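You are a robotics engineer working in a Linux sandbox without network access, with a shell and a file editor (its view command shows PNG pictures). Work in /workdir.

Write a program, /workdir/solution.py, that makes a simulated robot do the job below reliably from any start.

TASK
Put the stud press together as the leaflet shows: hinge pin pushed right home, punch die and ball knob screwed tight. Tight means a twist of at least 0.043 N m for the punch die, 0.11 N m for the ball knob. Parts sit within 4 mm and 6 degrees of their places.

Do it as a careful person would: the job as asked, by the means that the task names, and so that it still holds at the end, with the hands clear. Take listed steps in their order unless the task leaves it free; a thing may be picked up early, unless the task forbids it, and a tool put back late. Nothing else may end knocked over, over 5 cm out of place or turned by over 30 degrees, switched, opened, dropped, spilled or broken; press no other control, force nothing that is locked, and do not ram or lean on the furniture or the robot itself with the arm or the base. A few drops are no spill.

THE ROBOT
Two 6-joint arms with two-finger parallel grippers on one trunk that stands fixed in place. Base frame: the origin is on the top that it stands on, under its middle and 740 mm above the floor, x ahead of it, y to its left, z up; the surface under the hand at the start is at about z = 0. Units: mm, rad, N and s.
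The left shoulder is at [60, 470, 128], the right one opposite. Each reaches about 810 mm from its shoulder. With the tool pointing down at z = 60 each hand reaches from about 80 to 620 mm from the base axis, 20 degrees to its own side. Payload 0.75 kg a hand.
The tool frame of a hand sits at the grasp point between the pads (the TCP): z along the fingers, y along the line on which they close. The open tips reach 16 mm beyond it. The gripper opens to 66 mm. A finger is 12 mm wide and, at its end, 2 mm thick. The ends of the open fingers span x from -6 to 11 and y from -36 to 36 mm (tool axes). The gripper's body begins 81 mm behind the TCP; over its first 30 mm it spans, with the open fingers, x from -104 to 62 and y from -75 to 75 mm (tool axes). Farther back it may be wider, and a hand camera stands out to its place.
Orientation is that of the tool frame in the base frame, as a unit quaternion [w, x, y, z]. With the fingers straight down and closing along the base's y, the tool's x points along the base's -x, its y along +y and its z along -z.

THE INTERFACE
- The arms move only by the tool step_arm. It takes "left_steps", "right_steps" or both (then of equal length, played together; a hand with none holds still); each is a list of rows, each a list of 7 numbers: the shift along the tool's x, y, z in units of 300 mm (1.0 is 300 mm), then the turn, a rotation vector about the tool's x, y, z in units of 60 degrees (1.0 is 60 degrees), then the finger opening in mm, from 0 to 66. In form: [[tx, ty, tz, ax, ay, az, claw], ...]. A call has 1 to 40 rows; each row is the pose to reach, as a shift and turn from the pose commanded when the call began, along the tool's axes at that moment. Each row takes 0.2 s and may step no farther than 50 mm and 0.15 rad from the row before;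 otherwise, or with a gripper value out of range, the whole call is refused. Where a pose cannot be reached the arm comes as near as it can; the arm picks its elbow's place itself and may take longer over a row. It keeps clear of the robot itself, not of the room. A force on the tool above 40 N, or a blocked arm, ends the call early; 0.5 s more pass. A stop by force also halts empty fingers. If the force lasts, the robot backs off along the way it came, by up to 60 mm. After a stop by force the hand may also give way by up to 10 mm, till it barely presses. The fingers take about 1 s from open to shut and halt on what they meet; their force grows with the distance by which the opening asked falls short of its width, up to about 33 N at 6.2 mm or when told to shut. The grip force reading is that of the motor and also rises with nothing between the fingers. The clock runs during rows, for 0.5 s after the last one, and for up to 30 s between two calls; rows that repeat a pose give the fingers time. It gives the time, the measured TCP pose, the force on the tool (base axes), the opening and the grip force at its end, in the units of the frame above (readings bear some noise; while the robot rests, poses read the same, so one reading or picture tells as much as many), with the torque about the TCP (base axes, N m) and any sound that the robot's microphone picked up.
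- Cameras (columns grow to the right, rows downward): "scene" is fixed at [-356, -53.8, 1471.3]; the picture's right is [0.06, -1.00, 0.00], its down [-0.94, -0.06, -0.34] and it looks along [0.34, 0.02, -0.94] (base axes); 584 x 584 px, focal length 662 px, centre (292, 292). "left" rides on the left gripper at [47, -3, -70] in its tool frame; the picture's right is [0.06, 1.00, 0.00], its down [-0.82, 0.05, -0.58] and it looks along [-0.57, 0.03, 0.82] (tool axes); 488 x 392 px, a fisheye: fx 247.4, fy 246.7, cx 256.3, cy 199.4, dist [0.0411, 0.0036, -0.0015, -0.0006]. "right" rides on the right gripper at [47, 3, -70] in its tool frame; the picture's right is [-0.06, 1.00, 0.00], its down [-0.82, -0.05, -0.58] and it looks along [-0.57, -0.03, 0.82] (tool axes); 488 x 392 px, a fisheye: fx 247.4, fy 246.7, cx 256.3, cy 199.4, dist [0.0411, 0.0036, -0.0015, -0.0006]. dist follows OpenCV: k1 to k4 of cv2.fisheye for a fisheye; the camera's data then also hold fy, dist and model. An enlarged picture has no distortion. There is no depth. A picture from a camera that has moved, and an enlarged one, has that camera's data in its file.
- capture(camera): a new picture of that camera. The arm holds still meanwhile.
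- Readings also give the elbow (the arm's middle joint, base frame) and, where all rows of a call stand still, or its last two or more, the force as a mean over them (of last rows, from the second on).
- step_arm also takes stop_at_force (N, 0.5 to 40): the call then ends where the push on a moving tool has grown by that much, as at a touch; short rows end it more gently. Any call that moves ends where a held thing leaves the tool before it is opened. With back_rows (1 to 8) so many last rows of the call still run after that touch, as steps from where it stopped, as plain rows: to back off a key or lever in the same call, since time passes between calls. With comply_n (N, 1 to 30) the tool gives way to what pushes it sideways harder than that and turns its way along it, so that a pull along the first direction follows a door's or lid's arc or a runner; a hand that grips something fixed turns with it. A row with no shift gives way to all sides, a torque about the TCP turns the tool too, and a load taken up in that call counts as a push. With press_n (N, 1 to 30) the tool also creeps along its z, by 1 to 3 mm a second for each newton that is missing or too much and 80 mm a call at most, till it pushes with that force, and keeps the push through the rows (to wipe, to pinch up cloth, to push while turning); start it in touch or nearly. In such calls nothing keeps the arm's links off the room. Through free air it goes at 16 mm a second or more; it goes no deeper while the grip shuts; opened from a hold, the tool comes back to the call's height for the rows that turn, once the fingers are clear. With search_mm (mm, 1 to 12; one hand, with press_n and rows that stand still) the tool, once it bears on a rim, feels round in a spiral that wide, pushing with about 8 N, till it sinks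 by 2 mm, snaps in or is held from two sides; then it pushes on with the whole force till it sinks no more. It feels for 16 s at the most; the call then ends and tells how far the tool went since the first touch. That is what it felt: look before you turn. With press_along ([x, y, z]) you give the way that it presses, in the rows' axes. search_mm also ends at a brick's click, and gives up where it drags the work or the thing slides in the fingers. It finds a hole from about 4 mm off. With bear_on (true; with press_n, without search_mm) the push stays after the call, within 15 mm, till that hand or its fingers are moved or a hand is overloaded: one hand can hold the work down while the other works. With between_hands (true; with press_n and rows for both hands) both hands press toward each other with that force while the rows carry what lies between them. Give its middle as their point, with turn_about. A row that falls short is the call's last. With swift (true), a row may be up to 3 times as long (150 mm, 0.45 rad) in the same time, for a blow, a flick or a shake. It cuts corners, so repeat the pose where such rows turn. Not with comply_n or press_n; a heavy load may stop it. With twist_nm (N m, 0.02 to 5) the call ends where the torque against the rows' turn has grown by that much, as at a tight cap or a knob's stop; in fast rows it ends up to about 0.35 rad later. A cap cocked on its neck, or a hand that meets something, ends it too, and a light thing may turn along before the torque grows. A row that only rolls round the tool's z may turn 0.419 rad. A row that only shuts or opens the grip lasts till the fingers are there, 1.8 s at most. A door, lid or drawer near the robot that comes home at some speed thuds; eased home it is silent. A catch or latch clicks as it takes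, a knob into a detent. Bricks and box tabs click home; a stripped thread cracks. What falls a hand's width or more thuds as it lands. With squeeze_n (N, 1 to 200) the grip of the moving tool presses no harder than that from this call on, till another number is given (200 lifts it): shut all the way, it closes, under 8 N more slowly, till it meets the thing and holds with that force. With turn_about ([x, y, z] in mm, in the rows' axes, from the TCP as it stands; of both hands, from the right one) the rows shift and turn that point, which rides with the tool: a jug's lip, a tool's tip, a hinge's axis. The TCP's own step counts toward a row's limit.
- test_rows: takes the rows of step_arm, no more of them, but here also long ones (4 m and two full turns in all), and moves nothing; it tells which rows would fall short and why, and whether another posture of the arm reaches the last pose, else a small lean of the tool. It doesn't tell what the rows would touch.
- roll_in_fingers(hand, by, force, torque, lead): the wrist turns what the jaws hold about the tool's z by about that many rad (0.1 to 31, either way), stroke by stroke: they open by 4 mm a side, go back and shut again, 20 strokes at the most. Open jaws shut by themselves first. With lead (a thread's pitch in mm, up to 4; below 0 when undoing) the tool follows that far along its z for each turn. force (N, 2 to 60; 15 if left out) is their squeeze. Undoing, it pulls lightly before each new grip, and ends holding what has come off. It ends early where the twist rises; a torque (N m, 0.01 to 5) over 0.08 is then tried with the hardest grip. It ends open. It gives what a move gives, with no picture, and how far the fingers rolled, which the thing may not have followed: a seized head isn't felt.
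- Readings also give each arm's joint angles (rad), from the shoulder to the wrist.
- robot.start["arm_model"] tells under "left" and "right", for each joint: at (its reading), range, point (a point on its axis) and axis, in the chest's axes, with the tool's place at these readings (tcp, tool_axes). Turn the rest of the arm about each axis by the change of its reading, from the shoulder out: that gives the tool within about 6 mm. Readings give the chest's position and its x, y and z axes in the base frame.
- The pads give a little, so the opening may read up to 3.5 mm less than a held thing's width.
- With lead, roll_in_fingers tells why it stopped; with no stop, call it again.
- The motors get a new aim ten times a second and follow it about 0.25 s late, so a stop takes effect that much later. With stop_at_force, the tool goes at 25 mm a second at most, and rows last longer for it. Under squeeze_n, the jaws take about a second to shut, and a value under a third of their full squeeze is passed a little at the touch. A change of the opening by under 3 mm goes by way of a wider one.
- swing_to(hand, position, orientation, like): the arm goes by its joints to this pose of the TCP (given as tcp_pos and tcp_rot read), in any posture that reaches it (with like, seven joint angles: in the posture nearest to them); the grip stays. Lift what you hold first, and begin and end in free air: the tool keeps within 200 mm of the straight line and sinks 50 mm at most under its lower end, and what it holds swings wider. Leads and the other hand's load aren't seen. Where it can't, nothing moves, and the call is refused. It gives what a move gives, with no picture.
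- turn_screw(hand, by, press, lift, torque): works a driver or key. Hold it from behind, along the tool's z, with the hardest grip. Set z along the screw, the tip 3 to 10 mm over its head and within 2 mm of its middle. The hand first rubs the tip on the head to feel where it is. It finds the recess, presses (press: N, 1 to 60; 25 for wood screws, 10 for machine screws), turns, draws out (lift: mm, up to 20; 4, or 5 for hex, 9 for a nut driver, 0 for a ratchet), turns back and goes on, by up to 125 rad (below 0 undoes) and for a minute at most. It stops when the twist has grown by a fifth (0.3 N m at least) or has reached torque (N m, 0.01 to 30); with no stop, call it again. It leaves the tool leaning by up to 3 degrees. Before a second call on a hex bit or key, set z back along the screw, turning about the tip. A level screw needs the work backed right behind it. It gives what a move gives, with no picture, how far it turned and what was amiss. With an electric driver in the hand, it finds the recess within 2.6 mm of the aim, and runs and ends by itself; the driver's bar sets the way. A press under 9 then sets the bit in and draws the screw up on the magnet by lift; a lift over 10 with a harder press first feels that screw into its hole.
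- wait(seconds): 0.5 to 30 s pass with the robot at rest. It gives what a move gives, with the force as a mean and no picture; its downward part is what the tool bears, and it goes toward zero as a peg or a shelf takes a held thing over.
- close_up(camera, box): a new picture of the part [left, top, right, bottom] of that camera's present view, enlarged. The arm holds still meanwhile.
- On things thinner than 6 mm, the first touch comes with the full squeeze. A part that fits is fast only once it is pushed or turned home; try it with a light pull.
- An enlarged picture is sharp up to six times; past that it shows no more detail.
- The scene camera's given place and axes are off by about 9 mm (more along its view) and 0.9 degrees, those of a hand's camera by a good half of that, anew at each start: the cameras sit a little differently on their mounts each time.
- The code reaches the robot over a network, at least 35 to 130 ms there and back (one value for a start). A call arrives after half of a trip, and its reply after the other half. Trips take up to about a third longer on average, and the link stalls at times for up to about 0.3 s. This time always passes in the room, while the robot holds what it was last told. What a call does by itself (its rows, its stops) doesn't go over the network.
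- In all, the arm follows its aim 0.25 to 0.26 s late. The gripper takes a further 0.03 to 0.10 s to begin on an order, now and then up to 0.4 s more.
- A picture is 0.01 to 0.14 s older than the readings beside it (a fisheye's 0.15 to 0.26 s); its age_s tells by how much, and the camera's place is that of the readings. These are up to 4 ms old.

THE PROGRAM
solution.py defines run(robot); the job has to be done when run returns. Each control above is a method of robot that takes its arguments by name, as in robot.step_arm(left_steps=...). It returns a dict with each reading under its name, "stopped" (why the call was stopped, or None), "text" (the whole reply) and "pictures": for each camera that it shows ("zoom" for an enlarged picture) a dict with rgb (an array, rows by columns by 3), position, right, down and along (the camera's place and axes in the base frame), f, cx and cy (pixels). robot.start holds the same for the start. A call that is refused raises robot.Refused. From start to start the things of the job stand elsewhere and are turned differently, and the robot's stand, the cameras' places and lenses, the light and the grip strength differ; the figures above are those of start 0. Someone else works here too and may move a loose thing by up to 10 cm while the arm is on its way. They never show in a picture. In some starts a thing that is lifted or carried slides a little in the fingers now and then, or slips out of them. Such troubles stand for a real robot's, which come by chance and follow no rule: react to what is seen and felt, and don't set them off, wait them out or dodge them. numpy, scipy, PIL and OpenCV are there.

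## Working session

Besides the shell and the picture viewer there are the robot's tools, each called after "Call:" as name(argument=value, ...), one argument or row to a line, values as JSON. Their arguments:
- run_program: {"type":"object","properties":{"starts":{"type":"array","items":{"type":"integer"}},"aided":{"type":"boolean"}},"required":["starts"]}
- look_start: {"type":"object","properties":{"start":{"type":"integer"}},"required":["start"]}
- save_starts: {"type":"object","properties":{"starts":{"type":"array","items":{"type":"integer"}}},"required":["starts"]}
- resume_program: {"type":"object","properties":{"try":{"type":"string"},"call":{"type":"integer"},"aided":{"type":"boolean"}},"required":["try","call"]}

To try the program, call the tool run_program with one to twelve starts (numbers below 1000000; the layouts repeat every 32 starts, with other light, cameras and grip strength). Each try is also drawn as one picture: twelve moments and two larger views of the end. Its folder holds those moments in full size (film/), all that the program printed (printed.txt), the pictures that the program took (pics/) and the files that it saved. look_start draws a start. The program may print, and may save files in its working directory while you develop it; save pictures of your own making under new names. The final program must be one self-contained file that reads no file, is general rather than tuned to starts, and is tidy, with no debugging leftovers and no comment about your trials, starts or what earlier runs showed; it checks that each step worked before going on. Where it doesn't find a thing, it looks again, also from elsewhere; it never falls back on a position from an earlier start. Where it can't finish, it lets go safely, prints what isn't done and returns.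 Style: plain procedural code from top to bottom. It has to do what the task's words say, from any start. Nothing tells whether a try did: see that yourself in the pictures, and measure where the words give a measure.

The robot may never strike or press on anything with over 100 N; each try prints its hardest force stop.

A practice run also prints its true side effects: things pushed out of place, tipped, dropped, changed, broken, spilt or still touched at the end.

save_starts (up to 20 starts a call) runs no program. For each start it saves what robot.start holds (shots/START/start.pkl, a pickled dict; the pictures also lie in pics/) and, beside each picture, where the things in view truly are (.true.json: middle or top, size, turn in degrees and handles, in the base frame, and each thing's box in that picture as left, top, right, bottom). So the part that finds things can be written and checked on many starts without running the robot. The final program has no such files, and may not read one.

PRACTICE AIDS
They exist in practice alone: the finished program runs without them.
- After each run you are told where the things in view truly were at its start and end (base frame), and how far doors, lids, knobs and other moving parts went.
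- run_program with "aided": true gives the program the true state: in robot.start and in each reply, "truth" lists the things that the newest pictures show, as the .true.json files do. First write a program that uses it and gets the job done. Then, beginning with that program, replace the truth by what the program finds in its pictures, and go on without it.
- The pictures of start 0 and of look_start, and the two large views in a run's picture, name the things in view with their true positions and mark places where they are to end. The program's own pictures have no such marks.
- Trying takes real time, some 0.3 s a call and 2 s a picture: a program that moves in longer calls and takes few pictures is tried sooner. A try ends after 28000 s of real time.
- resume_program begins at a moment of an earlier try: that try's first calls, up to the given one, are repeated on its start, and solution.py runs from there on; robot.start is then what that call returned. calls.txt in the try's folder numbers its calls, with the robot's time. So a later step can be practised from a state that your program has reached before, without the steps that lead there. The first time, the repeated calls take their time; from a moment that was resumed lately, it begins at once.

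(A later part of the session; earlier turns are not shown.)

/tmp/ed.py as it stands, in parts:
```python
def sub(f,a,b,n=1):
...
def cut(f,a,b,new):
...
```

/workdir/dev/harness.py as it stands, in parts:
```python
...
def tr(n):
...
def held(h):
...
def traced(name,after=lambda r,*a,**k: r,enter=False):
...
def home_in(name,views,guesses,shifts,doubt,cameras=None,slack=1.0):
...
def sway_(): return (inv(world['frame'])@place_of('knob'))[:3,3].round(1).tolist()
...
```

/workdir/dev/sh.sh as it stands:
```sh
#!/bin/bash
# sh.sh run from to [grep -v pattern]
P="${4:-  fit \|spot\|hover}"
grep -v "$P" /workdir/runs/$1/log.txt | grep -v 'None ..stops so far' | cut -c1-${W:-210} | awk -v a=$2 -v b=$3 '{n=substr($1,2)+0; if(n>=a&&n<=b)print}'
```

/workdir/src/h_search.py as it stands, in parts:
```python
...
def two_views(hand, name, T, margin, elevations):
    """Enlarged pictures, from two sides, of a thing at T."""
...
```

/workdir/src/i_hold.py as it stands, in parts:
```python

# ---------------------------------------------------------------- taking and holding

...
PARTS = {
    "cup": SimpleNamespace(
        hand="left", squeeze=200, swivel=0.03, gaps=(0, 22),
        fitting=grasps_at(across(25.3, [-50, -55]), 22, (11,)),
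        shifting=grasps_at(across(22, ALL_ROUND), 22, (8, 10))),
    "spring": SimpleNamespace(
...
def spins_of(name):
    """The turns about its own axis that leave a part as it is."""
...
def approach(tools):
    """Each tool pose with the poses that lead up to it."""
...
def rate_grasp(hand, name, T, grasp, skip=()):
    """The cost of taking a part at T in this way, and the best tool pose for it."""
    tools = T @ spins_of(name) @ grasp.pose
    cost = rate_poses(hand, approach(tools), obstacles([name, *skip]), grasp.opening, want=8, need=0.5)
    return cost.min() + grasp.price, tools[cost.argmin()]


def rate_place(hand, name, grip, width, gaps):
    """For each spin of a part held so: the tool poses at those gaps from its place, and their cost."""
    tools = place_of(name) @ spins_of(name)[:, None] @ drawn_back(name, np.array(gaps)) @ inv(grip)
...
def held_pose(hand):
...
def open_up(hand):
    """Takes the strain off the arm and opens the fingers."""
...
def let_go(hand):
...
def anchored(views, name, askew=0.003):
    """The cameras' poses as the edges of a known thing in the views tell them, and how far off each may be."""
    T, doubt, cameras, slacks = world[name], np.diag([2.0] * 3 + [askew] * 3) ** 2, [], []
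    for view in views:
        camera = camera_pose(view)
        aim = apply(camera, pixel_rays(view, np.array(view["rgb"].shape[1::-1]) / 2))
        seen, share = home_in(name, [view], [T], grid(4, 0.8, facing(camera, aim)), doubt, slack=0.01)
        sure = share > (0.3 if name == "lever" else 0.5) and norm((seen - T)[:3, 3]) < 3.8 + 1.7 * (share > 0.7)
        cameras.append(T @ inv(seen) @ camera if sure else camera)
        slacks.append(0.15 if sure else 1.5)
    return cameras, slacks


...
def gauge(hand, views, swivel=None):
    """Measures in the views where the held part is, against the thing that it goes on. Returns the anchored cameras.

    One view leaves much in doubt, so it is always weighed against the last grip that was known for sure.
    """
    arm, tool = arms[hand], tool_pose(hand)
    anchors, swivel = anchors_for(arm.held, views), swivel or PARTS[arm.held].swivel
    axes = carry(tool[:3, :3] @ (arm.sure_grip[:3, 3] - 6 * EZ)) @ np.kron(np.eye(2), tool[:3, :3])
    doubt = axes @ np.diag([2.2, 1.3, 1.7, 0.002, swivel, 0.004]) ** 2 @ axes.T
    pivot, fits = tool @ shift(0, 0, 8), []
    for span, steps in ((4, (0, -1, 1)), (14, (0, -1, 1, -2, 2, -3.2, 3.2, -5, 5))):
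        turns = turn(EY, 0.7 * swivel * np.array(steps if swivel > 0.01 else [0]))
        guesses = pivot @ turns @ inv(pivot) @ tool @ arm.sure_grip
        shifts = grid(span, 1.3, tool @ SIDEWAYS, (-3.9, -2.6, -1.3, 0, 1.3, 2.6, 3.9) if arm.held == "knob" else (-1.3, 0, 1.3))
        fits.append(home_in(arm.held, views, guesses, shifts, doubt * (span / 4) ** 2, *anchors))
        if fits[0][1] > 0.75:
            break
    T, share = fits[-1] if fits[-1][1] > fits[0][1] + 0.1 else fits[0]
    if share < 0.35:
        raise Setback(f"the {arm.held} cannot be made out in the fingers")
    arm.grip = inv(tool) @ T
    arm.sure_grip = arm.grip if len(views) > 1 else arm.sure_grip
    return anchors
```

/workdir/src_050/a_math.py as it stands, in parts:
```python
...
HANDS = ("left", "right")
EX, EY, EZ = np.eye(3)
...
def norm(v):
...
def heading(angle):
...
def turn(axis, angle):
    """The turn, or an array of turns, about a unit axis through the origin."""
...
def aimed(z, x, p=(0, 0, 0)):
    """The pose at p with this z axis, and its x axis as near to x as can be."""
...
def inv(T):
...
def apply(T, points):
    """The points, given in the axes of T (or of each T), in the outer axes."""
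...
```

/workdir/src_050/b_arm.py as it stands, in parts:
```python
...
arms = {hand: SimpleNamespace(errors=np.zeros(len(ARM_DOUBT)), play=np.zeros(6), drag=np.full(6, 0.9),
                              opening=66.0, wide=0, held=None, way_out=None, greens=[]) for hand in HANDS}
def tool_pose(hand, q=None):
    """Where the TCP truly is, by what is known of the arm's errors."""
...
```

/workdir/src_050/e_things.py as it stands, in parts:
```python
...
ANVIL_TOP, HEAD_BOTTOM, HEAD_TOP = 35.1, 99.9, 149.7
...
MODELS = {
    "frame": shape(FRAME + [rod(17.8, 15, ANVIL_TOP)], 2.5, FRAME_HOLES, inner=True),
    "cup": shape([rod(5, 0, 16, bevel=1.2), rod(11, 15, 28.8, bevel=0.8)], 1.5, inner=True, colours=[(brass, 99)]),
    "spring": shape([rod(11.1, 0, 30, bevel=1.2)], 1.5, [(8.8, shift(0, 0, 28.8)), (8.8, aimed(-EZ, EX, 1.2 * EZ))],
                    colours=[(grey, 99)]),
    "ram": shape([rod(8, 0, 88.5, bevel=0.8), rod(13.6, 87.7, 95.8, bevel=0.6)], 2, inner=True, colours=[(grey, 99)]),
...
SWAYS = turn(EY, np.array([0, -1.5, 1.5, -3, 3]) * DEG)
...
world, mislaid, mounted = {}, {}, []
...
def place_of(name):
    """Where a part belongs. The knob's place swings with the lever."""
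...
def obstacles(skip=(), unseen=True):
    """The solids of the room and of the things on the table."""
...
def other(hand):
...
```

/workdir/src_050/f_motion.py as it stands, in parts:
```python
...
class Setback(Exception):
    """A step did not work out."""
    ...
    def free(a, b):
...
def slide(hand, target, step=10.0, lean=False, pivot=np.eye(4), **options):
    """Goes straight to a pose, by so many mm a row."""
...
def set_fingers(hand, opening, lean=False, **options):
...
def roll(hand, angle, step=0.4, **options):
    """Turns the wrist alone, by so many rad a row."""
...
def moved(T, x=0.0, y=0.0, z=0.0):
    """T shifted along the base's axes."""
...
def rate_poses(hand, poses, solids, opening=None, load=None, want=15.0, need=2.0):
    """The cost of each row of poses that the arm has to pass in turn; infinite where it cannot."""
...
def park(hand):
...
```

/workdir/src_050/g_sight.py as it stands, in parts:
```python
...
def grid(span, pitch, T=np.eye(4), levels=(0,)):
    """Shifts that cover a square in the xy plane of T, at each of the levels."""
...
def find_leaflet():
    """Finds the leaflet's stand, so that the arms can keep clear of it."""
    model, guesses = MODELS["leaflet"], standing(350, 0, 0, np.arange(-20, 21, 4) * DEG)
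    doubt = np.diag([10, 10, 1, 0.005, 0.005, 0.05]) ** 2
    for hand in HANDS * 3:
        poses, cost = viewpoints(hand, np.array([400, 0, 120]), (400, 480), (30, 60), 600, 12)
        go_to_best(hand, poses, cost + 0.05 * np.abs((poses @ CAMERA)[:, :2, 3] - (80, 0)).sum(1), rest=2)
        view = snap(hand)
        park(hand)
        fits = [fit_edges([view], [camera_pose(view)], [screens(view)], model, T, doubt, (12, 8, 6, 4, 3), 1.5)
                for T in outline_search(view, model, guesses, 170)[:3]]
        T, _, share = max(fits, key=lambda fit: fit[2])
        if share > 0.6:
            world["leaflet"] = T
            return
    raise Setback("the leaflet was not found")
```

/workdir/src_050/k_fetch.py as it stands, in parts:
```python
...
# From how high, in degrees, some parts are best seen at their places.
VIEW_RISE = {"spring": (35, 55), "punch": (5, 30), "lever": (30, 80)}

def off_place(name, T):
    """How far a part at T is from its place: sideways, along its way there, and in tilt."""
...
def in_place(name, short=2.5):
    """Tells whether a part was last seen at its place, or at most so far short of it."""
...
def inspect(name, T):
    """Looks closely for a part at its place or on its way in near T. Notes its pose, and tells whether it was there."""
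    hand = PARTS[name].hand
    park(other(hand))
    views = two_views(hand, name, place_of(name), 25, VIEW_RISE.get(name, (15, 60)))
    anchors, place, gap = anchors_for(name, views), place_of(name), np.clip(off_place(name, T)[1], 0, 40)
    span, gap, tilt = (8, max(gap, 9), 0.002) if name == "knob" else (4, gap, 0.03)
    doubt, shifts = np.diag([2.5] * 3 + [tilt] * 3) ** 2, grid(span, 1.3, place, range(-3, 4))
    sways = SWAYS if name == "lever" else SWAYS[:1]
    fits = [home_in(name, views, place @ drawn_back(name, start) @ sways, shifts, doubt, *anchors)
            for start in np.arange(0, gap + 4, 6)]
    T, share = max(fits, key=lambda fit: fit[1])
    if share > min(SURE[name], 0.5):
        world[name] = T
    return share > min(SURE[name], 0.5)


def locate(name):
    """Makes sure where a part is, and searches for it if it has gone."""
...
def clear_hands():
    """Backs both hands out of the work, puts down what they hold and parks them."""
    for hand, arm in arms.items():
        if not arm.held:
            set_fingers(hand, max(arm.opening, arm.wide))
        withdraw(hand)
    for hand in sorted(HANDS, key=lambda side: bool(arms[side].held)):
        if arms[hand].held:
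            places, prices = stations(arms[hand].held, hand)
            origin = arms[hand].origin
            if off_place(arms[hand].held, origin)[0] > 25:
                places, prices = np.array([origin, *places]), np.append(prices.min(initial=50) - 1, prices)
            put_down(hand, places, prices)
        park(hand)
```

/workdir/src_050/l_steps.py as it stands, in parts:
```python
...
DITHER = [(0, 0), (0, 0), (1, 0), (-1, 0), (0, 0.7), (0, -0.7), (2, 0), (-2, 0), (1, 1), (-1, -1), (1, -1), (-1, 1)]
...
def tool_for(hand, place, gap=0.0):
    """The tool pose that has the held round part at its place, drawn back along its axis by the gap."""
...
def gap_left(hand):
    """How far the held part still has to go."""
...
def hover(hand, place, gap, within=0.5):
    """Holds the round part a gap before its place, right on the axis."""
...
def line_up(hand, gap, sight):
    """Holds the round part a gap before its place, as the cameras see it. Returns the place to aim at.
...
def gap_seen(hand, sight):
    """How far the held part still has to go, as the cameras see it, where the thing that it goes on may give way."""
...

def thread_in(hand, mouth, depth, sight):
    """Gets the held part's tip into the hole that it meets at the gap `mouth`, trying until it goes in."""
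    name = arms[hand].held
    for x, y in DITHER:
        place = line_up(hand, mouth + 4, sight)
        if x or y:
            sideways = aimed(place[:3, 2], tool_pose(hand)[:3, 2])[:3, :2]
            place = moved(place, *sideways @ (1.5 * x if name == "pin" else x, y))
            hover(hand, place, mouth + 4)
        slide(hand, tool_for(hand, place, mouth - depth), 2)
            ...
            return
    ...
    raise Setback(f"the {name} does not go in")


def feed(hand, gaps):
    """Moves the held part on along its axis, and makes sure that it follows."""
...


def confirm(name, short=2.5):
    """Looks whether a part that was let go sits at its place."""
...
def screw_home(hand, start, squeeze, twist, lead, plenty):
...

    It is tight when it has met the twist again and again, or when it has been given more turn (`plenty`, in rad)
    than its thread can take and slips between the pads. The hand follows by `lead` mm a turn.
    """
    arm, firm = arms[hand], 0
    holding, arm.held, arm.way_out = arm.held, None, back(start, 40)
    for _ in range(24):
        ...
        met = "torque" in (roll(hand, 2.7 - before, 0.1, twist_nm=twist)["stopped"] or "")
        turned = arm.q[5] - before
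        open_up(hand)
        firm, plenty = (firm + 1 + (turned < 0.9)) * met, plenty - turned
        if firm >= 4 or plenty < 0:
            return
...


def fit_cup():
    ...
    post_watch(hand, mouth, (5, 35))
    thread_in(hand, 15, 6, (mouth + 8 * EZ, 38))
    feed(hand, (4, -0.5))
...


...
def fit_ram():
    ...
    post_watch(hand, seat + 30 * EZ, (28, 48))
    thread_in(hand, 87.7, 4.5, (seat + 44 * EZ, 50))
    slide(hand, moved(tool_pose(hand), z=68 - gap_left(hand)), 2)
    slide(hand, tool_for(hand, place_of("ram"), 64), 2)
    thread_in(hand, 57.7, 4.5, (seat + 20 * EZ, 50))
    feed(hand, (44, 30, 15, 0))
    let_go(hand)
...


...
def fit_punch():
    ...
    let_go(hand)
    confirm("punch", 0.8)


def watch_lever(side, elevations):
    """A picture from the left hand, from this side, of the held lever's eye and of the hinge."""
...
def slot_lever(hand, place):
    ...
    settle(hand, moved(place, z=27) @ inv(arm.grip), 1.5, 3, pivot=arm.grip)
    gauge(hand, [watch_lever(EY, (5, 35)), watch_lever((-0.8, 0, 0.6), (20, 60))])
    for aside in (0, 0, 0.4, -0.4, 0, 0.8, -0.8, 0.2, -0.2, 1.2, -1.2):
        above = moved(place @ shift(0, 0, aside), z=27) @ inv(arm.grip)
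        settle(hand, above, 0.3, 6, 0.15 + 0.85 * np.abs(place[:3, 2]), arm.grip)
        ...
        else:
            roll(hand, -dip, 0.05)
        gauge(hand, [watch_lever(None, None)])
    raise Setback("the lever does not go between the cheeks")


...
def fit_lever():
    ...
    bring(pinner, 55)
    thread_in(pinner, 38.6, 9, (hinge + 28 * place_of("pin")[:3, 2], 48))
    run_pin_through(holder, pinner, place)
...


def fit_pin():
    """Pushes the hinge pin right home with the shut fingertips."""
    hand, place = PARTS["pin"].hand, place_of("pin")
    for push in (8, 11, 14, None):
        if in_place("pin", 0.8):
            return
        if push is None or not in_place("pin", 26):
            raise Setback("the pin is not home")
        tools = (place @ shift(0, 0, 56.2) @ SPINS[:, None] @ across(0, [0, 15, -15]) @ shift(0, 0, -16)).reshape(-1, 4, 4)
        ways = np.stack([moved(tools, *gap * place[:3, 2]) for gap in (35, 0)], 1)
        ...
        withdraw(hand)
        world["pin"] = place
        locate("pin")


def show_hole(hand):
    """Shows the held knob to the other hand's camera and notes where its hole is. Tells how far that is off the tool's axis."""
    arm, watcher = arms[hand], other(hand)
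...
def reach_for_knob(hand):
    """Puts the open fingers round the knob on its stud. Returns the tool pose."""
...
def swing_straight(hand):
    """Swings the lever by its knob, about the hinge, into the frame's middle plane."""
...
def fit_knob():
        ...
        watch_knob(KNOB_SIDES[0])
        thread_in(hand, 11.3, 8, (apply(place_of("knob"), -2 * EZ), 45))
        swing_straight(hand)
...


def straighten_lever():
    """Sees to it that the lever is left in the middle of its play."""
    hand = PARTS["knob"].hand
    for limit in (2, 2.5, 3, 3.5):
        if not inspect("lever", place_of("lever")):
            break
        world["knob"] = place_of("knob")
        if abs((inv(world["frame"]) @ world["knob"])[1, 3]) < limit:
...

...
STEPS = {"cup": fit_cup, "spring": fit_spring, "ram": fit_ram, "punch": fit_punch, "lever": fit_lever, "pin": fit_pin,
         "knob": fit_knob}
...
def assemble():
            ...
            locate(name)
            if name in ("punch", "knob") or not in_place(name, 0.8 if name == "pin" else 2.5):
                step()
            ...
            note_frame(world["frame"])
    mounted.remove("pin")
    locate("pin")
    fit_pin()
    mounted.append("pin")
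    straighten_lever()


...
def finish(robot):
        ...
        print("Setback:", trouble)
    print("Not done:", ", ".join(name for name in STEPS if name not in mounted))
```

View /tmp/m.png

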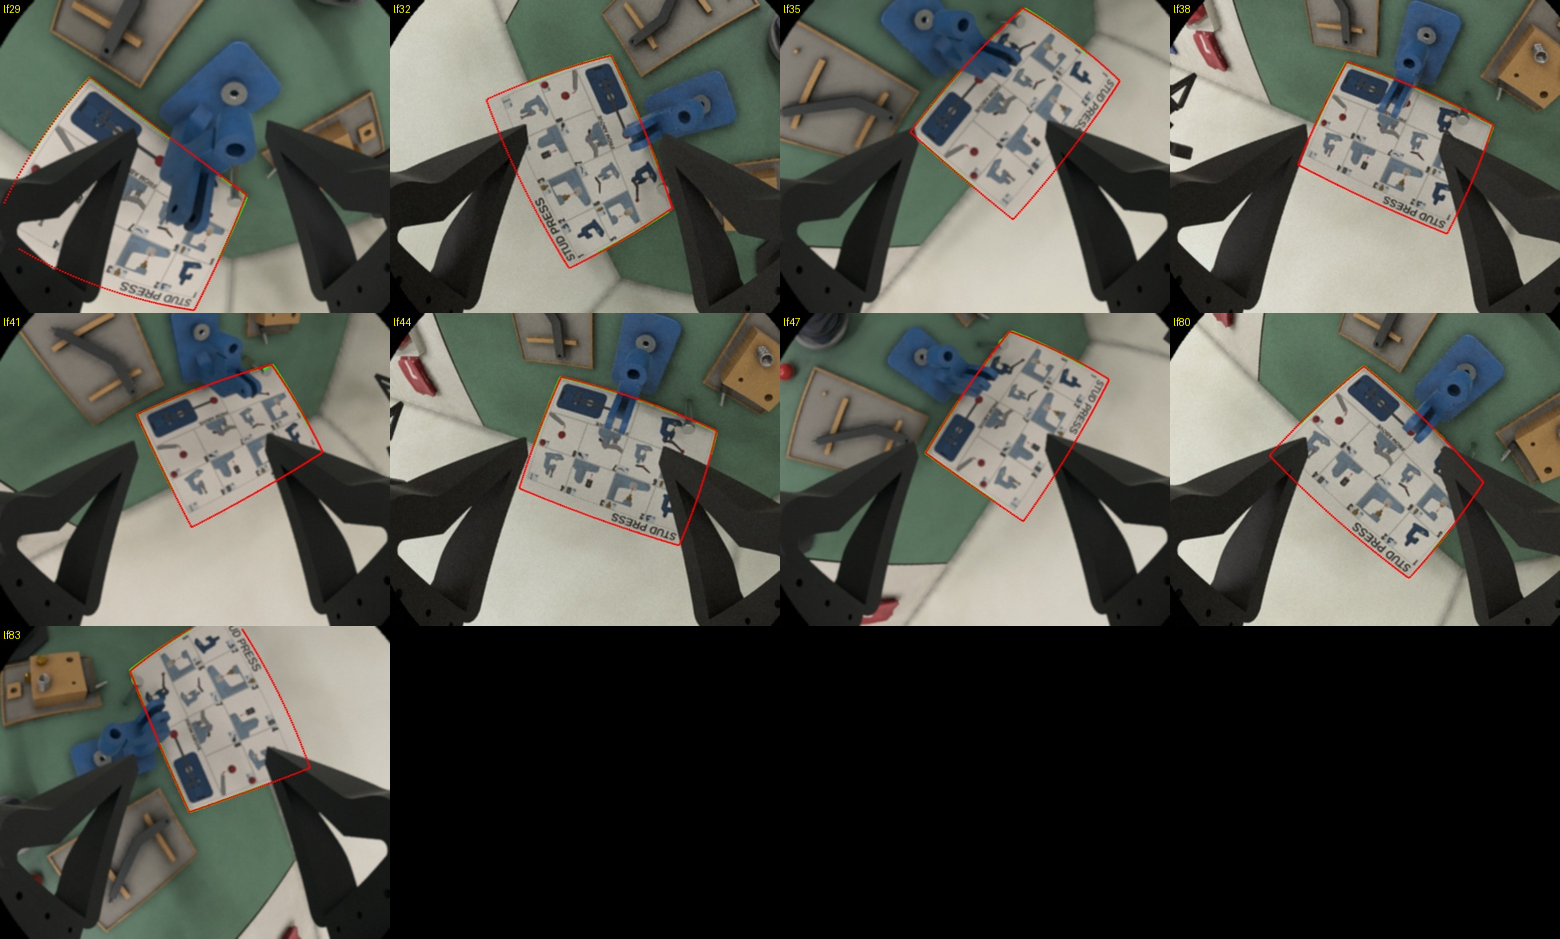

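```bash
cd /workdir; cat /tmp/t3.py; cat /tmp/t4.py; cat dev/ed.py; W=200 dev/sh.sh 050_start11 330 500 "  fit frame\|spot\|anchors_for\|hover" | cut -c1-190 | head -90
```

```text
exec(open('/workdir/dev/core.py').read())
import re
E=[]
for s in (11,0,3,5,14,33,34,36,38,42,44,47):
    run=f'050_start{s}'
    L=open(f'runs/{run}/log.txt').read().split('\n')
    i0=[i for i,l in enumerate(L) if '>> straighten' in l][0]
    for i,l in enumerate(L):
        if "inspect ['lever'" in l and i>i0:
            ns=[eval(re.search(r'fit lever (\[.*?\])',x).group(1)) for x in L[i-3:i] if 'fit lever' in x][-1]
            setcp(run,'knob')
            V=[load(run,n) for n in ns]
            place=place_of('lever'); F=inv(world['frame']); t=V[-1]['truth']; TF=inv(tframe(V[-1]))
            # refine truth with the ram as reference
            ty=apply(TF,t['knob']['centre'])[1]
            out=[]
            for mode in range(7):
                anchors=anchors_for('lever',V) if mode!=2 else ([camera_pose(v) for v in V],[1.0,1.0])
                if mode>=5: anchors=anchored(V,'frame',0.008 if mode==5 else 0.015)
                elif mode>=3:
                    cams=[]
                    for v in V:
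                        c=camera_pose(v); T0=world['frame']
                        T1,g,sh=fit_edges([v],[c],[screens(v,['frame'])],MODELS['frame'] if mode==3 else FRAME_OUTLINE,T0,np.diag([2.]*3+[0.008]*3)**2,(4,3,2.5,1.5,1))
                        cams.append(T0@inv(T1)@c)
                    anchors=cams,[0.3,0.3]
                A=np.kron(np.eye(2),place[:3,:3])
                doubt=np.diag([2.5] * 3 + [0.03] * 3) ** 2 if mode==0 else A@np.diag([.5,.5,.5,0.005,0.03,0.002])**2@A.T
                T,sh=home_in('lever',V,place@SWAYS,grid(4, 1.3, place, range(-3, 4)),doubt,*anchors)
                out.append((F@T@STUD@shift(0,0,15))[1,3]-ty)
            E.append(out)
            print(s,ns,anchors[1],round(ty,1),np.round(out,1),[ (unit(apply(F,camera_pose(v)[:3,3])-(40,0,228))).round(1).tolist() for v in V])
E=np.array(E); print(E.mean(0).round(1),np.sqrt((E**2).mean(0)).round(1))
exec(open('/workdir/dev/core.py').read())
import re
E=[]
for run in sorted(glob.glob('runs/049_*')+glob.glob('runs/050_*')):
    run=run[5:]
    L=open(f'runs/{run}/log.txt').read().split('\n')
    for i,l in enumerate(L):
        if "inspect ['pin'" in l:
            ns=[eval(re.search(r'fit pin (\[.*?\])',x).group(1)) for x in L[i-4:i] if 'fit pin' in x][-1]
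            setcp(run,'lever')
            V=[load(run,n) for n in ns]
            place=place_of('pin'); t=V[-1]['truth']; TF=inv(tframe(V[-1]))
            ty=apply(TF,t['pin']['centre'])[1]-5.0
            if ty>8: continue
            anchors=anchors_for('pin',V); out=[]
            doubt, shifts = np.diag([2.5] * 3 + [0.03] * 3) ** 2, grid(4, 1.3, place, range(-3, 4))
            T,sh=home_in('pin',V,[place],shifts,doubt,*anchors); out+=[off_place('pin',T)[1],sh]
            A=np.kron(np.eye(2),place[:3,:3])
            doubt=A@np.diag([.7,.7,2.5,0.02,0.02,0.03])**2@A.T
            fits=[home_in('pin',V,[place@shift(0,0,g)],grid(1.3,1.3,place,(-1,0,1)),doubt,*anchors) for g in (0,2,4,6)]
            T,sh=max(fits,key=lambda f:f[1]); out+=[off_place('pin',T)[1],sh]
            E.append([ty]+out)
            print(run,ns,round(ty,1),np.round(out,2),anchors[1], '***' if abs(out[0]-ty)>1.5 or abs(out[2]-ty)>1.5 else '')
E=np.array(E); print(np.sqrt(((E[:,[1,3]]-E[:,:1])**2).mean(0)))
def sub(f,a,b,n=1):
    f='/workdir/'+f; s=open(f).read(); assert s.count(a)>=1,(f,a); open(f,'w').write(s.replace(a,b) if n==0 else s.replace(a,b,n))
def cut(f,a,b,new):
    f='/workdir/'+f; s=open(f).read(); i=s.index(a); j=s.index(b,i+1) if b else len(s); open(f,'w').write(s[:i]+new+s[j:])
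def add(f,t): open('/workdir/'+f,'a').write(t)
[333 667s]       fit ram [333] 0.79 moved [-0.3, 2.4, -0.9, 0.0, -0.0, 0.1]
[340 673s]       fit ram [340] 0.82 moved [0.1, -0.8, 7.1, 0.4, -0.0, -0.0]
[340 673s]  ram_lift 7.14
[341 677s]  circle ['left', 1.2]
[342 677s]       fit ram [342] 0.81 moved [-0.0, -0.1, 3.2, 0.3, -0.1, -0.0]
[342 677s]  ram_lift 3.22
[343 681s]  circle ['left', 2]
[344 681s]       fit ram [344] 0.74 moved [-0.2, -0.5, 4.8, 0.4, -0.2, -0.2]
[344 681s]  ram_lift 4.83
[345 684s]  circle ['left', 2.8]
[346 684s]       fit ram [346] 0.84 moved [-0.5, 0.4, 5.1, -0.0, -0.3, 0.3]
[346 684s]  ram_lift 5.1
[347 688s]  circle ['left', 3.6]
[348 688s]       fit ram [348] 0.88 moved [0.1, -0.6, 2.4, 0.4, 0.0, -0.2]
[348 688s]  ram_lift 2.41
[353 694s]  >> screw_home right 200 0.12 0 30
[354 696s]   roll ['right', -2.67, 'q5', -2.59, 'T', 0.11, 'gap', 40.0, 0.1, 'tcp', [-2.1, 1.7, 189.7]]
[359 709s]   roll ['right', 5.3, 'q5', 2.69, 'T', -0.08, 'gap', 24.2, 23.2, 'tcp', [-1.1, 0.9, 189.2]]
[362 714s]   roll ['right', -5.29, 'q5', -2.59, 'T', 0.13, 'gap', 40.3, 0.0, 'tcp', [0.1, -0.6, 188.1]]
[367 728s]   roll ['right', 5.31, 'q5', 2.7, 'T', -0.09, 'gap', 24.8, 23.5, 'tcp', [-0.7, 0.5, 190.3]]
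[370 734s]   roll ['right', -5.3, 'q5', -2.58, 'T', 0.07, 'gap', 39.7, 0.0, 'tcp', [-0.1, -1.1, 189.7]]
[375 747s]   roll ['right', 5.3, 'q5', 2.7, 'T', -0.15, 'gap', 24.8, 23.2, 'tcp', [-1.4, 0.7, 190.1]]
[378 754s]   roll ['right', -5.3, 'q5', -2.58, 'T', 0.06, 'gap', 39.7, 0.0, 'tcp', [-1.6, 0.6, 189.6]]
[383 768s]   roll ['right', 5.29, 'q5', 2.7, 'T', -0.07, 'gap', 26.0, 22.4, 'tcp', [-1.6, 1.0, 193.3]]
[386 773s]   roll ['right', -5.3, 'q5', -2.58, 'T', 0.04, 'gap', 40.0, 0.1, 'tcp', [-1.9, 1.0, 194.8]]
[391 788s]   roll ['right', 5.3, 'q5', 2.69, 'T', -0.08, 'gap', 24.5, 22.8, 'tcp', [-1.2, 2.5, 191.0]]
[394 794s]   roll ['right', -5.29, 'q5', -2.58, 'T', 0.1, 'gap', 39.4, 0.0, 'tcp', [-0.9, 2.8, 191.0]]
[399 812s]   roll ['right', 5.3, 'q5', 2.7, 'T', -0.11, 'gap', 24.5, 23.0, 'tcp', [-0.6, 1.5, 191.0]]
[402 816s]  >> let_go left
[405 820s]  >> locate punch
[410 831s]        fit punch [408, 410] 0.76 moved [-0.8, -0.4, -2.8, -0.1, 0.0, -0.4]
[410 831s]   inspect ['punch', True, [[210.7, -12.9, 82.4], 'z', [-0.0, -0.0, -1.0], 'aside 0.9 gap 2.8 tilt 0.1', 'TRUE [211.0, -14.0, 82.0] in frame [-0.2, 0.1, 82.0] yaw 145.0 tilt 0']]
[410 831s]  !!! SETBACK the punch does not sit right whole>fit_punch>confirm>_sb
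[410 831s] >> clear_hands
[415 840s] search_frame [True, 0.87, [182.0, 24.7], -50.74]
[415 840s] >> locate punch
[419 851s]       fit punch [417, 419] 0.77 moved [-0.7, -0.4, -2.8, -0.2, -0.1, -0.5]
[419 851s]       fit punch [417, 419] 0.78 moved [-0.7, -0.4, 3.2, -0.2, -0.1, -0.5]
[419 851s]  inspect ['punch', True, [[211.7, -12.9, 82.4], 'z', [0.0, -0.0, -1.0], 'aside 0.8 gap 2.8 tilt 0.3', 'TRUE [211.0, -14.0, 82.0] in frame [-0.2, 0.1, 82.0] yaw 145.0 tilt 0']]
[419 851s] >> fit_punch
[419 851s]  choose_grasp ['punch', 3.6, [0.0, 29, 'tool z', [-0.5, -0.8, -0.2]]]
[419 851s]  >> take left punch
[421 855s]        fit punch [421] 0.76 moved [0.7, 1.5, -1.3, 0.0, 0.1, -0.3]
[427 862s]  take [13.6, 17.6]
[430 866s]       fit ram [430] 0.91 moved [0.5, 0.6, 0.6, 0.1, -0.1, -0.0]
[436 873s]  >> screw_home right 200 0.12 0 30
[437 874s]   roll ['right', -2.66, 'q5', -2.58, 'T', 0.07, 'gap', 39.7, 0.0, 'tcp', [0.2, 0.2, 188.4]]
[442 887s]   roll ['right', 5.29, 'q5', 2.7, 'T', -0.12, 'gap', 26.0, 23.1, 'tcp', [-0.3, 0.8, 193.8]]
[445 893s]   roll ['right', -5.29, 'q5', -2.58, 'T', 0.04, 'gap', 40.0, 0.0, 'tcp', [-0.9, 0.9, 197.0]]
[450 906s]   roll ['right', 5.3, 'q5', 2.7, 'T', -0.14, 'gap', 26.0, 23.5, 'tcp', [-0.3, 0.2, 191.1]]
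[453 912s]   roll ['right', -5.29, 'q5', -2.58, 'T', 0.04, 'gap', 40.0, 0.1, 'tcp', [0.9, -0.4, 186.1]]
[458 926s]   roll ['right', 5.29, 'q5', 2.69, 'T', -0.09, 'gap', 26.0, 22.9, 'tcp', [0.2, 1.1, 194.0]]
[461 932s]   roll ['right', -5.29, 'q5', -2.58, 'T', 0.08, 'gap', 40.0, 0.0, 'tcp', [-0.5, 3.2, 198.9]]
[466 948s]   roll ['right', 5.29, 'q5', 2.7, 'T', -0.22, 'gap', 26.0, 22.9, 'tcp', [-1.1, 0.7, 190.2]]
[469 954s]   roll ['right', -5.29, 'q5', -2.58, 'T', 0.08, 'gap', 40.0, 0.1, 'tcp', [-1.2, 0.7, 190.0]]
[474 973s]   roll ['right', 5.29, 'q5', 2.69, 'T', -0.18, 'gap', 26.0, 22.6, 'tcp', [0.9, 0.1, 193.3]]
[477 979s]   roll ['right', -5.28, 'q5', -2.58, 'T', 0.07, 'gap', 40.0, 0.1, 'tcp', [2.5, 0.1, 193.3]]
[482 998s]   roll ['right', 5.29, 'q5', 2.69, 'T', -0.18, 'gap', 26.0, 23.3, 'tcp', [-1.0, 1.3, 189.4]]
[485 1002s]  >> let_go left
[488 1006s]  >> locate punch
[493 1021s]        fit punch [491, 493] 0.62 moved [-0.3, -0.2, -1.1, -0.8, 0.5, 1.0]
[493 1021s]   inspect ['punch', True, [[212.0, -12.9, 84.1], 'z', [-0.01, -0.01, -1.0], 'aside 0.4 gap 1.1 tilt 0.9', 'TRUE [211.0, -14.0, 85.0] in frame [-0.2, 0.1, 85.0] yaw 131.0 tilt 0']
[493 1021s]  !!! SETBACK the punch does not sit right whole>fit_punch>confirm>_sb
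[493 1021s] >> clear_hands
[498 1032s] search_frame [True, 0.87, [182.1, 25.2], -50.22]
[498 1032s] >> locate punch
```

```bash
cd /workdir; cat dev/strokes.py; python3 dev/strokes.py punch 049 050; python3 dev/strokes.py knob 050
```

```text
import sys,glob,re
for run in sorted(sum([glob.glob(f'runs/{r}_*') for r in sys.argv[2:]],[])):
    L=open(run+'/log.txt').read().split('\n'); on=False; out=[]; last=0; stop=''
    for l in L:
        if '>> screw_home' in l: on=(' 200 ' in l or ' 0.14 ' not in l)==(sys.argv[1]=='punch'); out.append('|') if on else 0; q=None
        if '>> let_go' in l or '>> locate' in l: on=False
        if f"inspect ['{sys.argv[1]}'" in l: out.append('['+re.search(r'gap ([-\d.]+)',l).group(1)+' z'+(re.search(r'in frame \[.*?, .*?, (.*?)\]',l) or [0,''])[1]+']')
        if not on: continue
        t=float(re.match(r'\[\d+ (\d+)s',l).group(1))
        if '   > ' in l and 'torque' in l: stop='*'
        m=re.search(r"roll \['right', ([-\d.]+), 'q5', ([-\d.]+), 'T', ([-\d.]+), 'gap', ([\d.]+)",l)
        if m:
            a,q5,T,g=map(float,m.groups())
            if g<35: out.append(f'{a-(2.7-q5):.1f}{stop}:{-T*100:.0f}'); stop=''
    print(run[5:],' '.join(out))
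049_start1 | 5.3:14 5.3:12 5.3:14 5.3:20 5.3:25 5.3:21 [-0.1 z85.0]
049_start10 | 5.3:5 5.3:9 5.3:8 5.3:22 2.5*:-18 5.3:19 4.7*:-19 [-0.1 z85.0]
049_start11 
049_start12 | 5.3:18 5.3:12 5.3:19 5.3:24 5.3:21 5.3:16 [-0.7 z85.0]
049_start13 | 5.3:12 5.3:15 5.3:14 5.3:21 5.3:21 5.3:21 [0.0 z85.0]
049_start15 | 5.3:12 5.3:11 5.3:13 5.3:21 5.3:25 5.3:21 [-0.2 z85.0]
049_start2 | 5.3:11 5.3:9 5.3:8 5.3:25 5.3:25 5.3:25 [-0.2 z85.0]
049_start4 | 5.3:9 5.3:6 5.3:11 5.3:18 5.3:27 5.3:29 [-0.3 z85.0]
049_start6 | 5.3:9 5.3:14 5.3:11 5.3:23 2.2*:-11 5.3:24 5.3:21 [0.5 z85.0]
049_start7 | 5.3:10 5.3:6 5.3:7 5.3:18 5.3:18 5.3:17 [-0.3 z85.0]
049_start8 | 5.3:5 5.3:8 5.3:7 5.3:14 5.3:13 5.3:19 [-0.1 z85.0]
049_start9 | 5.3:9 5.3:7 5.3:9 5.3:19 5.3:16 5.3:22 [-0.1 z85.0]
050_start0 | 5.3:14 5.3:15 5.3:12 5.3:19 5.3:20 1.3*:-19 5.3:19 [-0.1 z85.0]
050_start11 | 5.3:8 5.3:9 5.3:15 5.3:7 5.3:8 5.3:11 [2.8 z82.0] [2.8 z82.0] | 5.3:12 5.3:14 5.3:9 5.3:22 5.3:18 5.3:18 [1.1 z85.0] [-0.4 z85.0] | 5.3:19 0.8*:-20 5.3:20 5.3:17 5.3:20 5.3:23 5.3:20 [-0.5 z85.0]
050_start14 | 5.3:7 5.3:14 5.3:7 5.3:22 5.3:18 5.3:21 [-0.3 z85.0]
050_start3 | 5.3:9 5.3:9 5.3:12 5.3:21 5.3:22 5.3:20 [-0.4 z85.0]
050_start33 | 5.3:12 5.3:6 5.3:13 5.3:25 5.3:25 5.3:23 [-0.4 z85.0]
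050_start34 | 5.3:12 5.3:11 5.3:9 5.3:20 5.3:20 5.3:26 [-0.1 z85.0]
050_start36 | 1.2*:-10 5.3:13 5.3:11 5.3:15 4.6*:-18 1.2:-6 0.2*:-22 0.1*:-21 [-0.4 z85.0]
050_start38 | 5.3:11 5.3:8 5.3:8 5.3:21 5.3:16 5.3:12 [-0.3 z85.0]
050_start42 | 5.3:7 5.3:12 5.3:6 5.3:18 5.3:21 0.4*:-18 5.3:18 [-0.3 z85.0]
050_start44 | 5.3:8 5.3:12 5.3:10 5.3:22 5.3:17 5.3:14 [-0.4 z85.0]
050_start47 | 5.3:10 5.3:13 5.3:5 5.3:17 5.3:22 5.3:18 [-0.5 z85.0]
050_start5 | 5.3:12 5.3:10 5.3:16 5.3:23 5.3:26 5.3:21 [-0.1 z85.0]
050_start0 | 5.2:13 4.4:11 4.4:11 4.4:15 4.4:15 4.4:12 4.4:6 4.4:10 1.8*:-9 0.5*:-21 0.1*:-17 [0.8 z266.0]
050_start11 | 5.2:12 4.4:13 4.5:14 4.5:15 4.5:13 4.4:17 4.5:12 4.5:15 1.4*:-13 0.1*:-24 0.1*:-24 [-0.0 z265.0]
050_start14 | 5.1:9 4.5:15 4.5:8 4.5:9 4.5:13 4.5:10 4.5:10 4.5:12 1.4*:-12 0.1*:-20 0.1*:-18 [2.1 z265.0]
050_start3 | 5.2:13 4.5:12 4.5:11 4.5:10 4.5:10 4.5:12 4.5:11 4.4:7 1.8*:-5 0.0*:-13 0.1*:-20 [-0.8 z266.0]
050_start33 | 5.2:13 4.5:14 4.5:17 4.5:15 4.5:17 4.5:13 4.5:11 4.5:12 1.4*:-7 0.1*:-22 0.1*:-20 [-0.7 z265.0]
050_start34 | 5.1:11 4.4:11 4.4:13 4.4:12 4.4:14 4.4:13 4.4:10 4.4:11 1.8*:-15 0.0*:-18 0.1*:-18 [-0.5 z265.0]
050_start36 | 5.1:14 4.6:10 4.6:11 4.6:9 4.6:12 4.6:14 4.6:12 4.6:10 0.6*:-9 0.1*:-18 [0.1 z265.0]
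050_start38 | 5.1:10 4.4:7 4.5:11 4.4:9 4.5:12 4.5:14 4.5:11 4.4:7 2.0*:-10 0.1*:-28 0.1*:-21 [0.8 z265.0]
050_start42 | 5.1:7 4.4:12 4.4:13 4.4:11 4.4:16 4.4:10 4.4:11 4.4:10 1.8*:-10 0.1*:-15 0.1*:-26 [1.8 z265.0]
050_start44 | 5.1:11 4.4:7 4.4:6 4.4:10 4.4:11 4.4:10 4.4:13 4.4:10 1.8*:-9 0.1*:-15 0.1*:-16 [-0.4 z266.0]
050_start47 | 5.2:15 4.5:11 4.4:12 4.5:13 4.5:9 4.5:10 4.5:14 4.4:15 1.4*:-9 0.2*:-10 0.1*:-22 [-1.8 z265.0]
050_start5 | 5.0:10 4.5:9 4.5:15 4.5:13 4.5:7 4.5:13 4.5:13 4.5:14 1.4*:-13 0.1*:-23 0.1*:-25 [-0.5 z265.0]
```

```bash
cd /workdir; cat > /tmp/e1.py <<'E'
exec(open('/workdir/dev/ed.py').read())
# leaflet
sub('src/g_sight.py','''    doubt = np.diag([10, 10, 1, 0.005, 0.005, 0.05]) ** 2
    for hand in HANDS * 3:''','''    doubt, earlier = np.diag([10, 10, 1, 0.005, 0.005, 0.05]) ** 2, []
    for hand in HANDS * 3:''')
sub('src/g_sight.py','''        if share > 0.6:
            world["leaflet"] = T
            return
''','''        if share > 0.6 or share > 0.3 and any(norm(T[:3, 3] - spot_) < 8 for spot_ in earlier):
            world["leaflet"] = T
            return
        earlier.append(T[:3, 3])
''')
# sunk parts
sub('src/i_hold.py','''    """The cost of taking a part at T in this way, and the best tool pose for it."""
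    tools = T @ spins_of(name) @ grasp.pose
    cost = rate_poses(hand, approach(tools), obstacles([name, *skip]), grasp.opening, want=8, need=0.5)
''','''    """The cost of taking a part at T in this way, and the best tool pose for it.

    Where a part seems sunk into the table, the hand will seem so too.
    """
    tools, edges = T @ spins_of(name) @ grasp.pose, MODELS[name]["edges"]
    sunk = np.max(edges[:, 12] - apply(T, edges[:, :3])[:, 2], initial=0)
    cost = rate_poses(hand, approach(moved(tools, z=sunk)), obstacles([name, *skip]), grasp.opening, want=8, need=0.5)
''')
sub('src/k_fetch.py','''            if off_place(arms[hand].held, origin)[0] > 25:''','''            if arms[hand].held != "knob" and off_place(arms[hand].held, origin)[0] > 25:''')
# gauge
sub('src/i_hold.py','''    One view leaves much in doubt, so it is always weighed against the last grip that was known for sure.
''','''    One view leaves much in doubt, so it is always weighed against the last grip that was known for sure.
    Near the spring, whose coils look like its tip, the ram keeps the height that was measured before.
''')
sub('src/i_hold.py','''    doubt = axes @ np.diag([2.2, 1.3, 1.7, 0.002, swivel, 0.004]) ** 2 @ axes.T
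    pivot,''','''    free = np.array([1, 1, 0.1 if arm.held == "ram" and held_pose(hand)[2, 3] < HEAD_TOP + 42 else 1, 1, 1, 1])
    doubt = axes @ np.diag([2.2, 1.3, 1.7, 0.002, swivel, 0.004]) ** 2 @ axes.T * np.outer(free, free)
    pivot,''')
sub('src/i_hold.py','guesses, shifts, doubt * (span / 4) ** 2, *anchors))','guesses, shifts * free[:3], doubt * (span / 4) ** 2, *anchors))')
sub('src/i_hold.py','    if share < 0.35:\n        raise Setback(f"the {arm.held} cannot','    if share < 0.25:\n        raise Setback(f"the {arm.held} cannot')
sub('src/i_hold.py','sure = share > (0.3 if name == "lever" else 0.5) and','sure = share > (0.3 if name == "lever" else 0.36) and')
# inspect
sub('src/k_fetch.py',', "lever": (30, 80)}','}')
sub('src/k_fetch.py','''grid(span, 1.3, place, range(-3, 4))
''','''grid(span, 1.3, place, (-1, 0, 1) if name == "pin" else range(-3, 4))
''')
sub('src/k_fetch.py','for start in np.arange(0, gap + 4, 6)]','for start in (np.arange(0, gap + 7, 2.5) if name == "pin" else np.arange(0, gap + 4, 6))]')
# thread_in
cut('src/l_steps.py','def thread_in(','def feed(','''def probe(hand, place, mouth, depths):
    """Pushes the held part's tip in by each of the depths in turn. Tells whether it followed."""
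    for depth in depths:
        slide(hand, tool_for(hand, place, mouth - depth), 2)
        if gap_left(hand) > mouth - 2.2 - (depth - depths[0]):
            return False
    return True


def thread_in(hand, mouth, depths, sight):
    """Gets the held part's tip into the hole that it meets at the gap `mouth`, trying until it goes in."""
    name = arms[hand].held
    for x, y in DITHER:
        place = line_up(hand, mouth + 4, sight)
        if x or y:
            sideways = aimed(place[:3, 2], tool_pose(hand)[:3, 2])[:3, :2]
            place = moved(place, *sideways @ (1.5 * x if name == "pin" else x, y))
            hover(hand, place, mouth + 4)
        if probe(hand, place, mouth, depths) and (name != "knob" or gap_seen(hand, sight) < mouth - 1.8):
            return
        slide(hand, moved(tool_pose(hand), *(mouth + 5 - gap_left(hand)) * place[:3, 2]), 2.5, lean=True)
    raise Setback(f"the {name} does not go in")


''')
sub('src/l_steps.py','thread_in(hand, 15, 6,','thread_in(hand, 15, [6],')
sub('src/l_steps.py','thread_in(hand, 87.7, 4.5,','thread_in(hand, 87.7, [4.5, 9],')
sub('src/l_steps.py','thread_in(hand, 57.7, 4.5,','thread_in(hand, 57.7, [4.5, 9],')
sub('src/l_steps.py','feed(hand, (44, 30, 15, 0))','feed(hand, (40, 28, 15, 1))')
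sub('src/l_steps.py','thread_in(pinner, 38.6, 9,','thread_in(pinner, 38.6, [9],')
sub('src/l_steps.py','thread_in(hand, 11.3, 8,','thread_in(hand, 11.3, [8],')
# screw_home
sub('src/l_steps.py','''    It is tight when it has met the twist again and again, or when it has been given more turn (`plenty`, in rad)
    than its thread can take and slips between the pads. The hand follows by `lead` mm a turn.
    """
    arm, firm = arms[hand], 0
''','''    It is tight when it has met the twist again and again, or when it has been given more turn (`plenty`, in rad)
    than its thread can take and drags between the pads. The hand follows by `lead` mm a turn.
    """
    arm, firm, drags = arms[hand], 0, []
''')
sub('src/l_steps.py','''        turned = arm.q[5] - before
        open_up(hand)
''','''        turned = arm.q[5] - before
        drags.append(abs(arm.torque @ tool_pose(hand)[:3, 2]))
        open_up(hand)
''')
sub('src/l_steps.py','        if firm >= 4 or plenty < 0:','        if firm >= 4 or plenty < (0 if np.mean(drags[-3:]) > np.mean(drags[:3]) + 0.055 else -20):')
sub('src/l_steps.py','confirm("punch", 0.8)','confirm("punch", 1.2)')
# lever
sub('src/l_steps.py','''    gauge(hand, [watch_lever(EY, (5, 35)), watch_lever((-0.8, 0, 0.6), (20, 60))])
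    for aside in (0, 0, 0.4, -0.4, 0, 0.8, -0.8, 0.2, -0.2, 1.2, -1.2):
''','''    for count, aside in enumerate((0, 0, 0.4, 0, -0.4, 0.8, 0, -0.8, 1.2, 0, -1.2, 0.4)):
        sides = [(None, None)] if count % 3 else [(EY, (5, 35)), (heading(np.pi + count / 30) + 0.75 * EZ, (20, 60))]
        gauge(hand, [watch_lever(*side) for side in sides])
''')
sub('src/l_steps.py','''            roll(hand, -dip, 0.05)
        gauge(hand, [watch_lever(None, None)])
''','''            roll(hand, -dip, 0.05)
''')
# pin
sub('src/l_steps.py','''    for push in (8, 11, 14, None):
        if in_place("pin", 0.8):
            return
        if push is None or not in_place("pin", 26):
            raise Setback("the pin is not home")
''','''    for push in (8, 10, 12):
        if not in_place("pin", 26):
            break
''')
sub('src/l_steps.py','''        world["pin"] = place
        locate("pin")
''','''        world["pin"] = place
        locate("pin")
        if in_place("pin", 1.0):
            return
    raise Setback("the pin is not home")
''')
sub('src/l_steps.py','''if name in ("punch", "knob") or not in_place(name, 0.8 if name == "pin" else 2.5):''','''if name in ("punch", "pin", "knob") or not in_place(name):''')
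sub('src/l_steps.py','''    mounted.remove("pin")
    locate("pin")
    fit_pin()
    mounted.append("pin")
    straighten_lever()
''','''    straighten_lever()
    # Screwing the knob on works the pin loose.
    mounted.remove("pin")
    locate("pin")
    fit_pin()
    mounted.append("pin")
''')
cut('src/l_steps.py','def straighten_lever(','# ------','''def lever_sway(hand):
    """Notes how the lever stands, and tells how far its knob is beside the frame's middle plane."""
    place = place_of("lever")
    park(other(hand))
    views, axes = two_views(hand, "lever", place, 25, (30, 80)), np.kron(np.eye(2), place[:3, :3])
    doubt = axes @ np.diag([0.5, 0.5, 0.5, 0.005, 0.03, 0.002]) ** 2 @ axes.T
    T, share = home_in("lever", views, place @ SWAYS, grid(4, 1.3, place, range(-3, 4)), doubt, *anchored(views, "frame", 0.01))
    if share < 0.4:
        raise Setback("the lever cannot be made out")
    world["lever"] = T
    world["knob"] = place_of("knob")
    return abs((inv(world["frame"]) @ world["knob"])[1, 3])


def straighten_lever():
    """Sees to it that the lever is left in the middle of its play."""
    hand = PARTS["knob"].hand
    for limit in (2, 2.2, 2.5, 3):
        if lever_sway(hand) < limit:
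            return
        reach_for_knob(hand)
        set_fingers(hand, 0, squeeze_n=PARTS["knob"].squeeze)
        swing_straight(hand)
        let_go(hand)
    raise Setback("the lever does not stand straight")


''')
sub('src/l_steps.py','''    print("Not done:", ", ".join(name for name in STEPS if name not in mounted))''','''    print("Not done:", ", ".join(name for name in STEPS if name not in mounted) or "the last checks")''')
E
python3 /tmp/e1.py; cat >> dev/harness.py <<'E'
traced('lever_sway',lambda r,h:(r,sway_(),tr('knob')))
traced('probe',lambda r,h,*a:(r,held(h)))
E
python3 dev/build.py all; grep -n "edges\[:, 12\]\|def shape" -A3 src/c_shape.py | head -40; sed -n 60,120p src/c_shape.py
```

```text
2875 lines
34:def shape(solids, spacing, rings=(), **traits):
35-    """Solids together with points on their edges: place, direction, both faces' normals, bevel.
36-
37-    `rings` are circles on its faces, such as the mouths of holes: a radius and a pose each.
    low, high = edges[:, :3].min(0) - edges[0, 12], edges[:, :3].max(0) + edges[0, 12]
    return dict(solids=solids, edges=edges, marks=np.reshape(marks, (-1, 12)), middle=(low + high) / 2,
                radius=norm(high - low) / 2, **traits)


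def ray_depth(solids, eye, targets):
    """How far each line from the eye runs before it meets a solid; its target lies at 1."""
    depth = np.full(len(targets), 1e6)
    for solid in solids:
        back = inv(solid["T"])
        o = apply(back, eye)
        d = apply(back, targets) - o
        d[np.abs(d) < 1e-9] = 1e-9
        ends = (solid["box"] - o)[:, None] / d
        i = np.flatnonzero(np.maximum(ends.min(0).max(1), 0) < np.minimum(ends.max(0).min(1), depth))
        if not len(i):
            continue
        ends = np.array([[solid["low"] - o[2]], [solid["high"] - o[2]]]) / d[i, 2]
        first, last, d = np.maximum(ends.min(0), 0), ends.max(0), d[i, :2]
        square = np.sum(d * d, 1)
        if "radius" in solid:
            nearest = -(d @ o[:2]) / square
            half = nearest ** 2 - (o[:2] @ o[:2] - solid["radius"] ** 2) / square
            first = np.maximum(first, nearest - np.sqrt(np.abs(half)))
            last = np.where(half > 0, np.minimum(last, nearest + np.sqrt(np.abs(half))), -1)
        else:
            a = solid["corners"] - o[:2]
            side, along = d[:, :1] * a[:, 1] - d[:, 1:] * a[:, 0], d @ a.T / square[:, None]
            side2, along2 = np.roll(side, -1, 1), np.roll(along, -1, 1)
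            crosses = (side > 0) != (side2 > 0)
            t = along + (along2 - along) * side / np.where(crosses, side - side2, 1)
            t = np.where(crosses & (t > first[:, None]), t, np.inf)
            first = np.where(np.isfinite(t).sum(1) % 2, first, t.min(1))
        depth[i] = np.minimum(depth[i], np.where(first < last, first, 1e6))
    return depth


def ball_outline(radius, flat, eye):
    """The outline of a ball that is cut off so far below its middle."""
    spokes, lean = (aimed(eye, (0.3, 0.5, 0.7)) @ turn(EZ, np.arange(0, 360, 5) * DEG))[:, :3], radius / norm(eye)
    points = radius * (np.sqrt(max(1 - lean ** 2, 0)) * spokes[..., 0] + lean * unit(eye))
    keep = points[:, 2] > 0.5 - flat
    return points[keep], spokes[keep, :, 1], spokes[keep, :, 0]


def edge_outline(model, eye):
    """The edges that make a model's outline; if it asks for `inner`, also its creases and inner outlines."""
    edges, inner = model["edges"], model.get("inner", False)
    sight = eye - edges[:, :3]
    one, other = np.sum(edges[:, 6:9] * sight, 1) > 0, np.sum(edges[:, 9:12] * sight, 1) > 0
    rim = one != other
    keep = rim | (inner & one & other & (np.sum(edges[:, 6:9] * edges[:, 9:12], 1) < 0.5))
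    edges, sight, rim = edges[keep], sight[keep], rim[keep]
    middle = unit(edges[:, 6:9] + edges[:, 9:12])
    out = unit(np.cross(edges[:, 3:6], sight))
    out *= np.where(np.sum(out * middle, 1) < 0, -1, 1)[:, None]
    lift = np.where(rim[:, None], out, middle)
    points = edges[:, :3] + lift * edges[:, 12:]
    if inner:
        free = ray_depth(model["solids"], eye, points + 0.4 * lift) > 1
    else:
```

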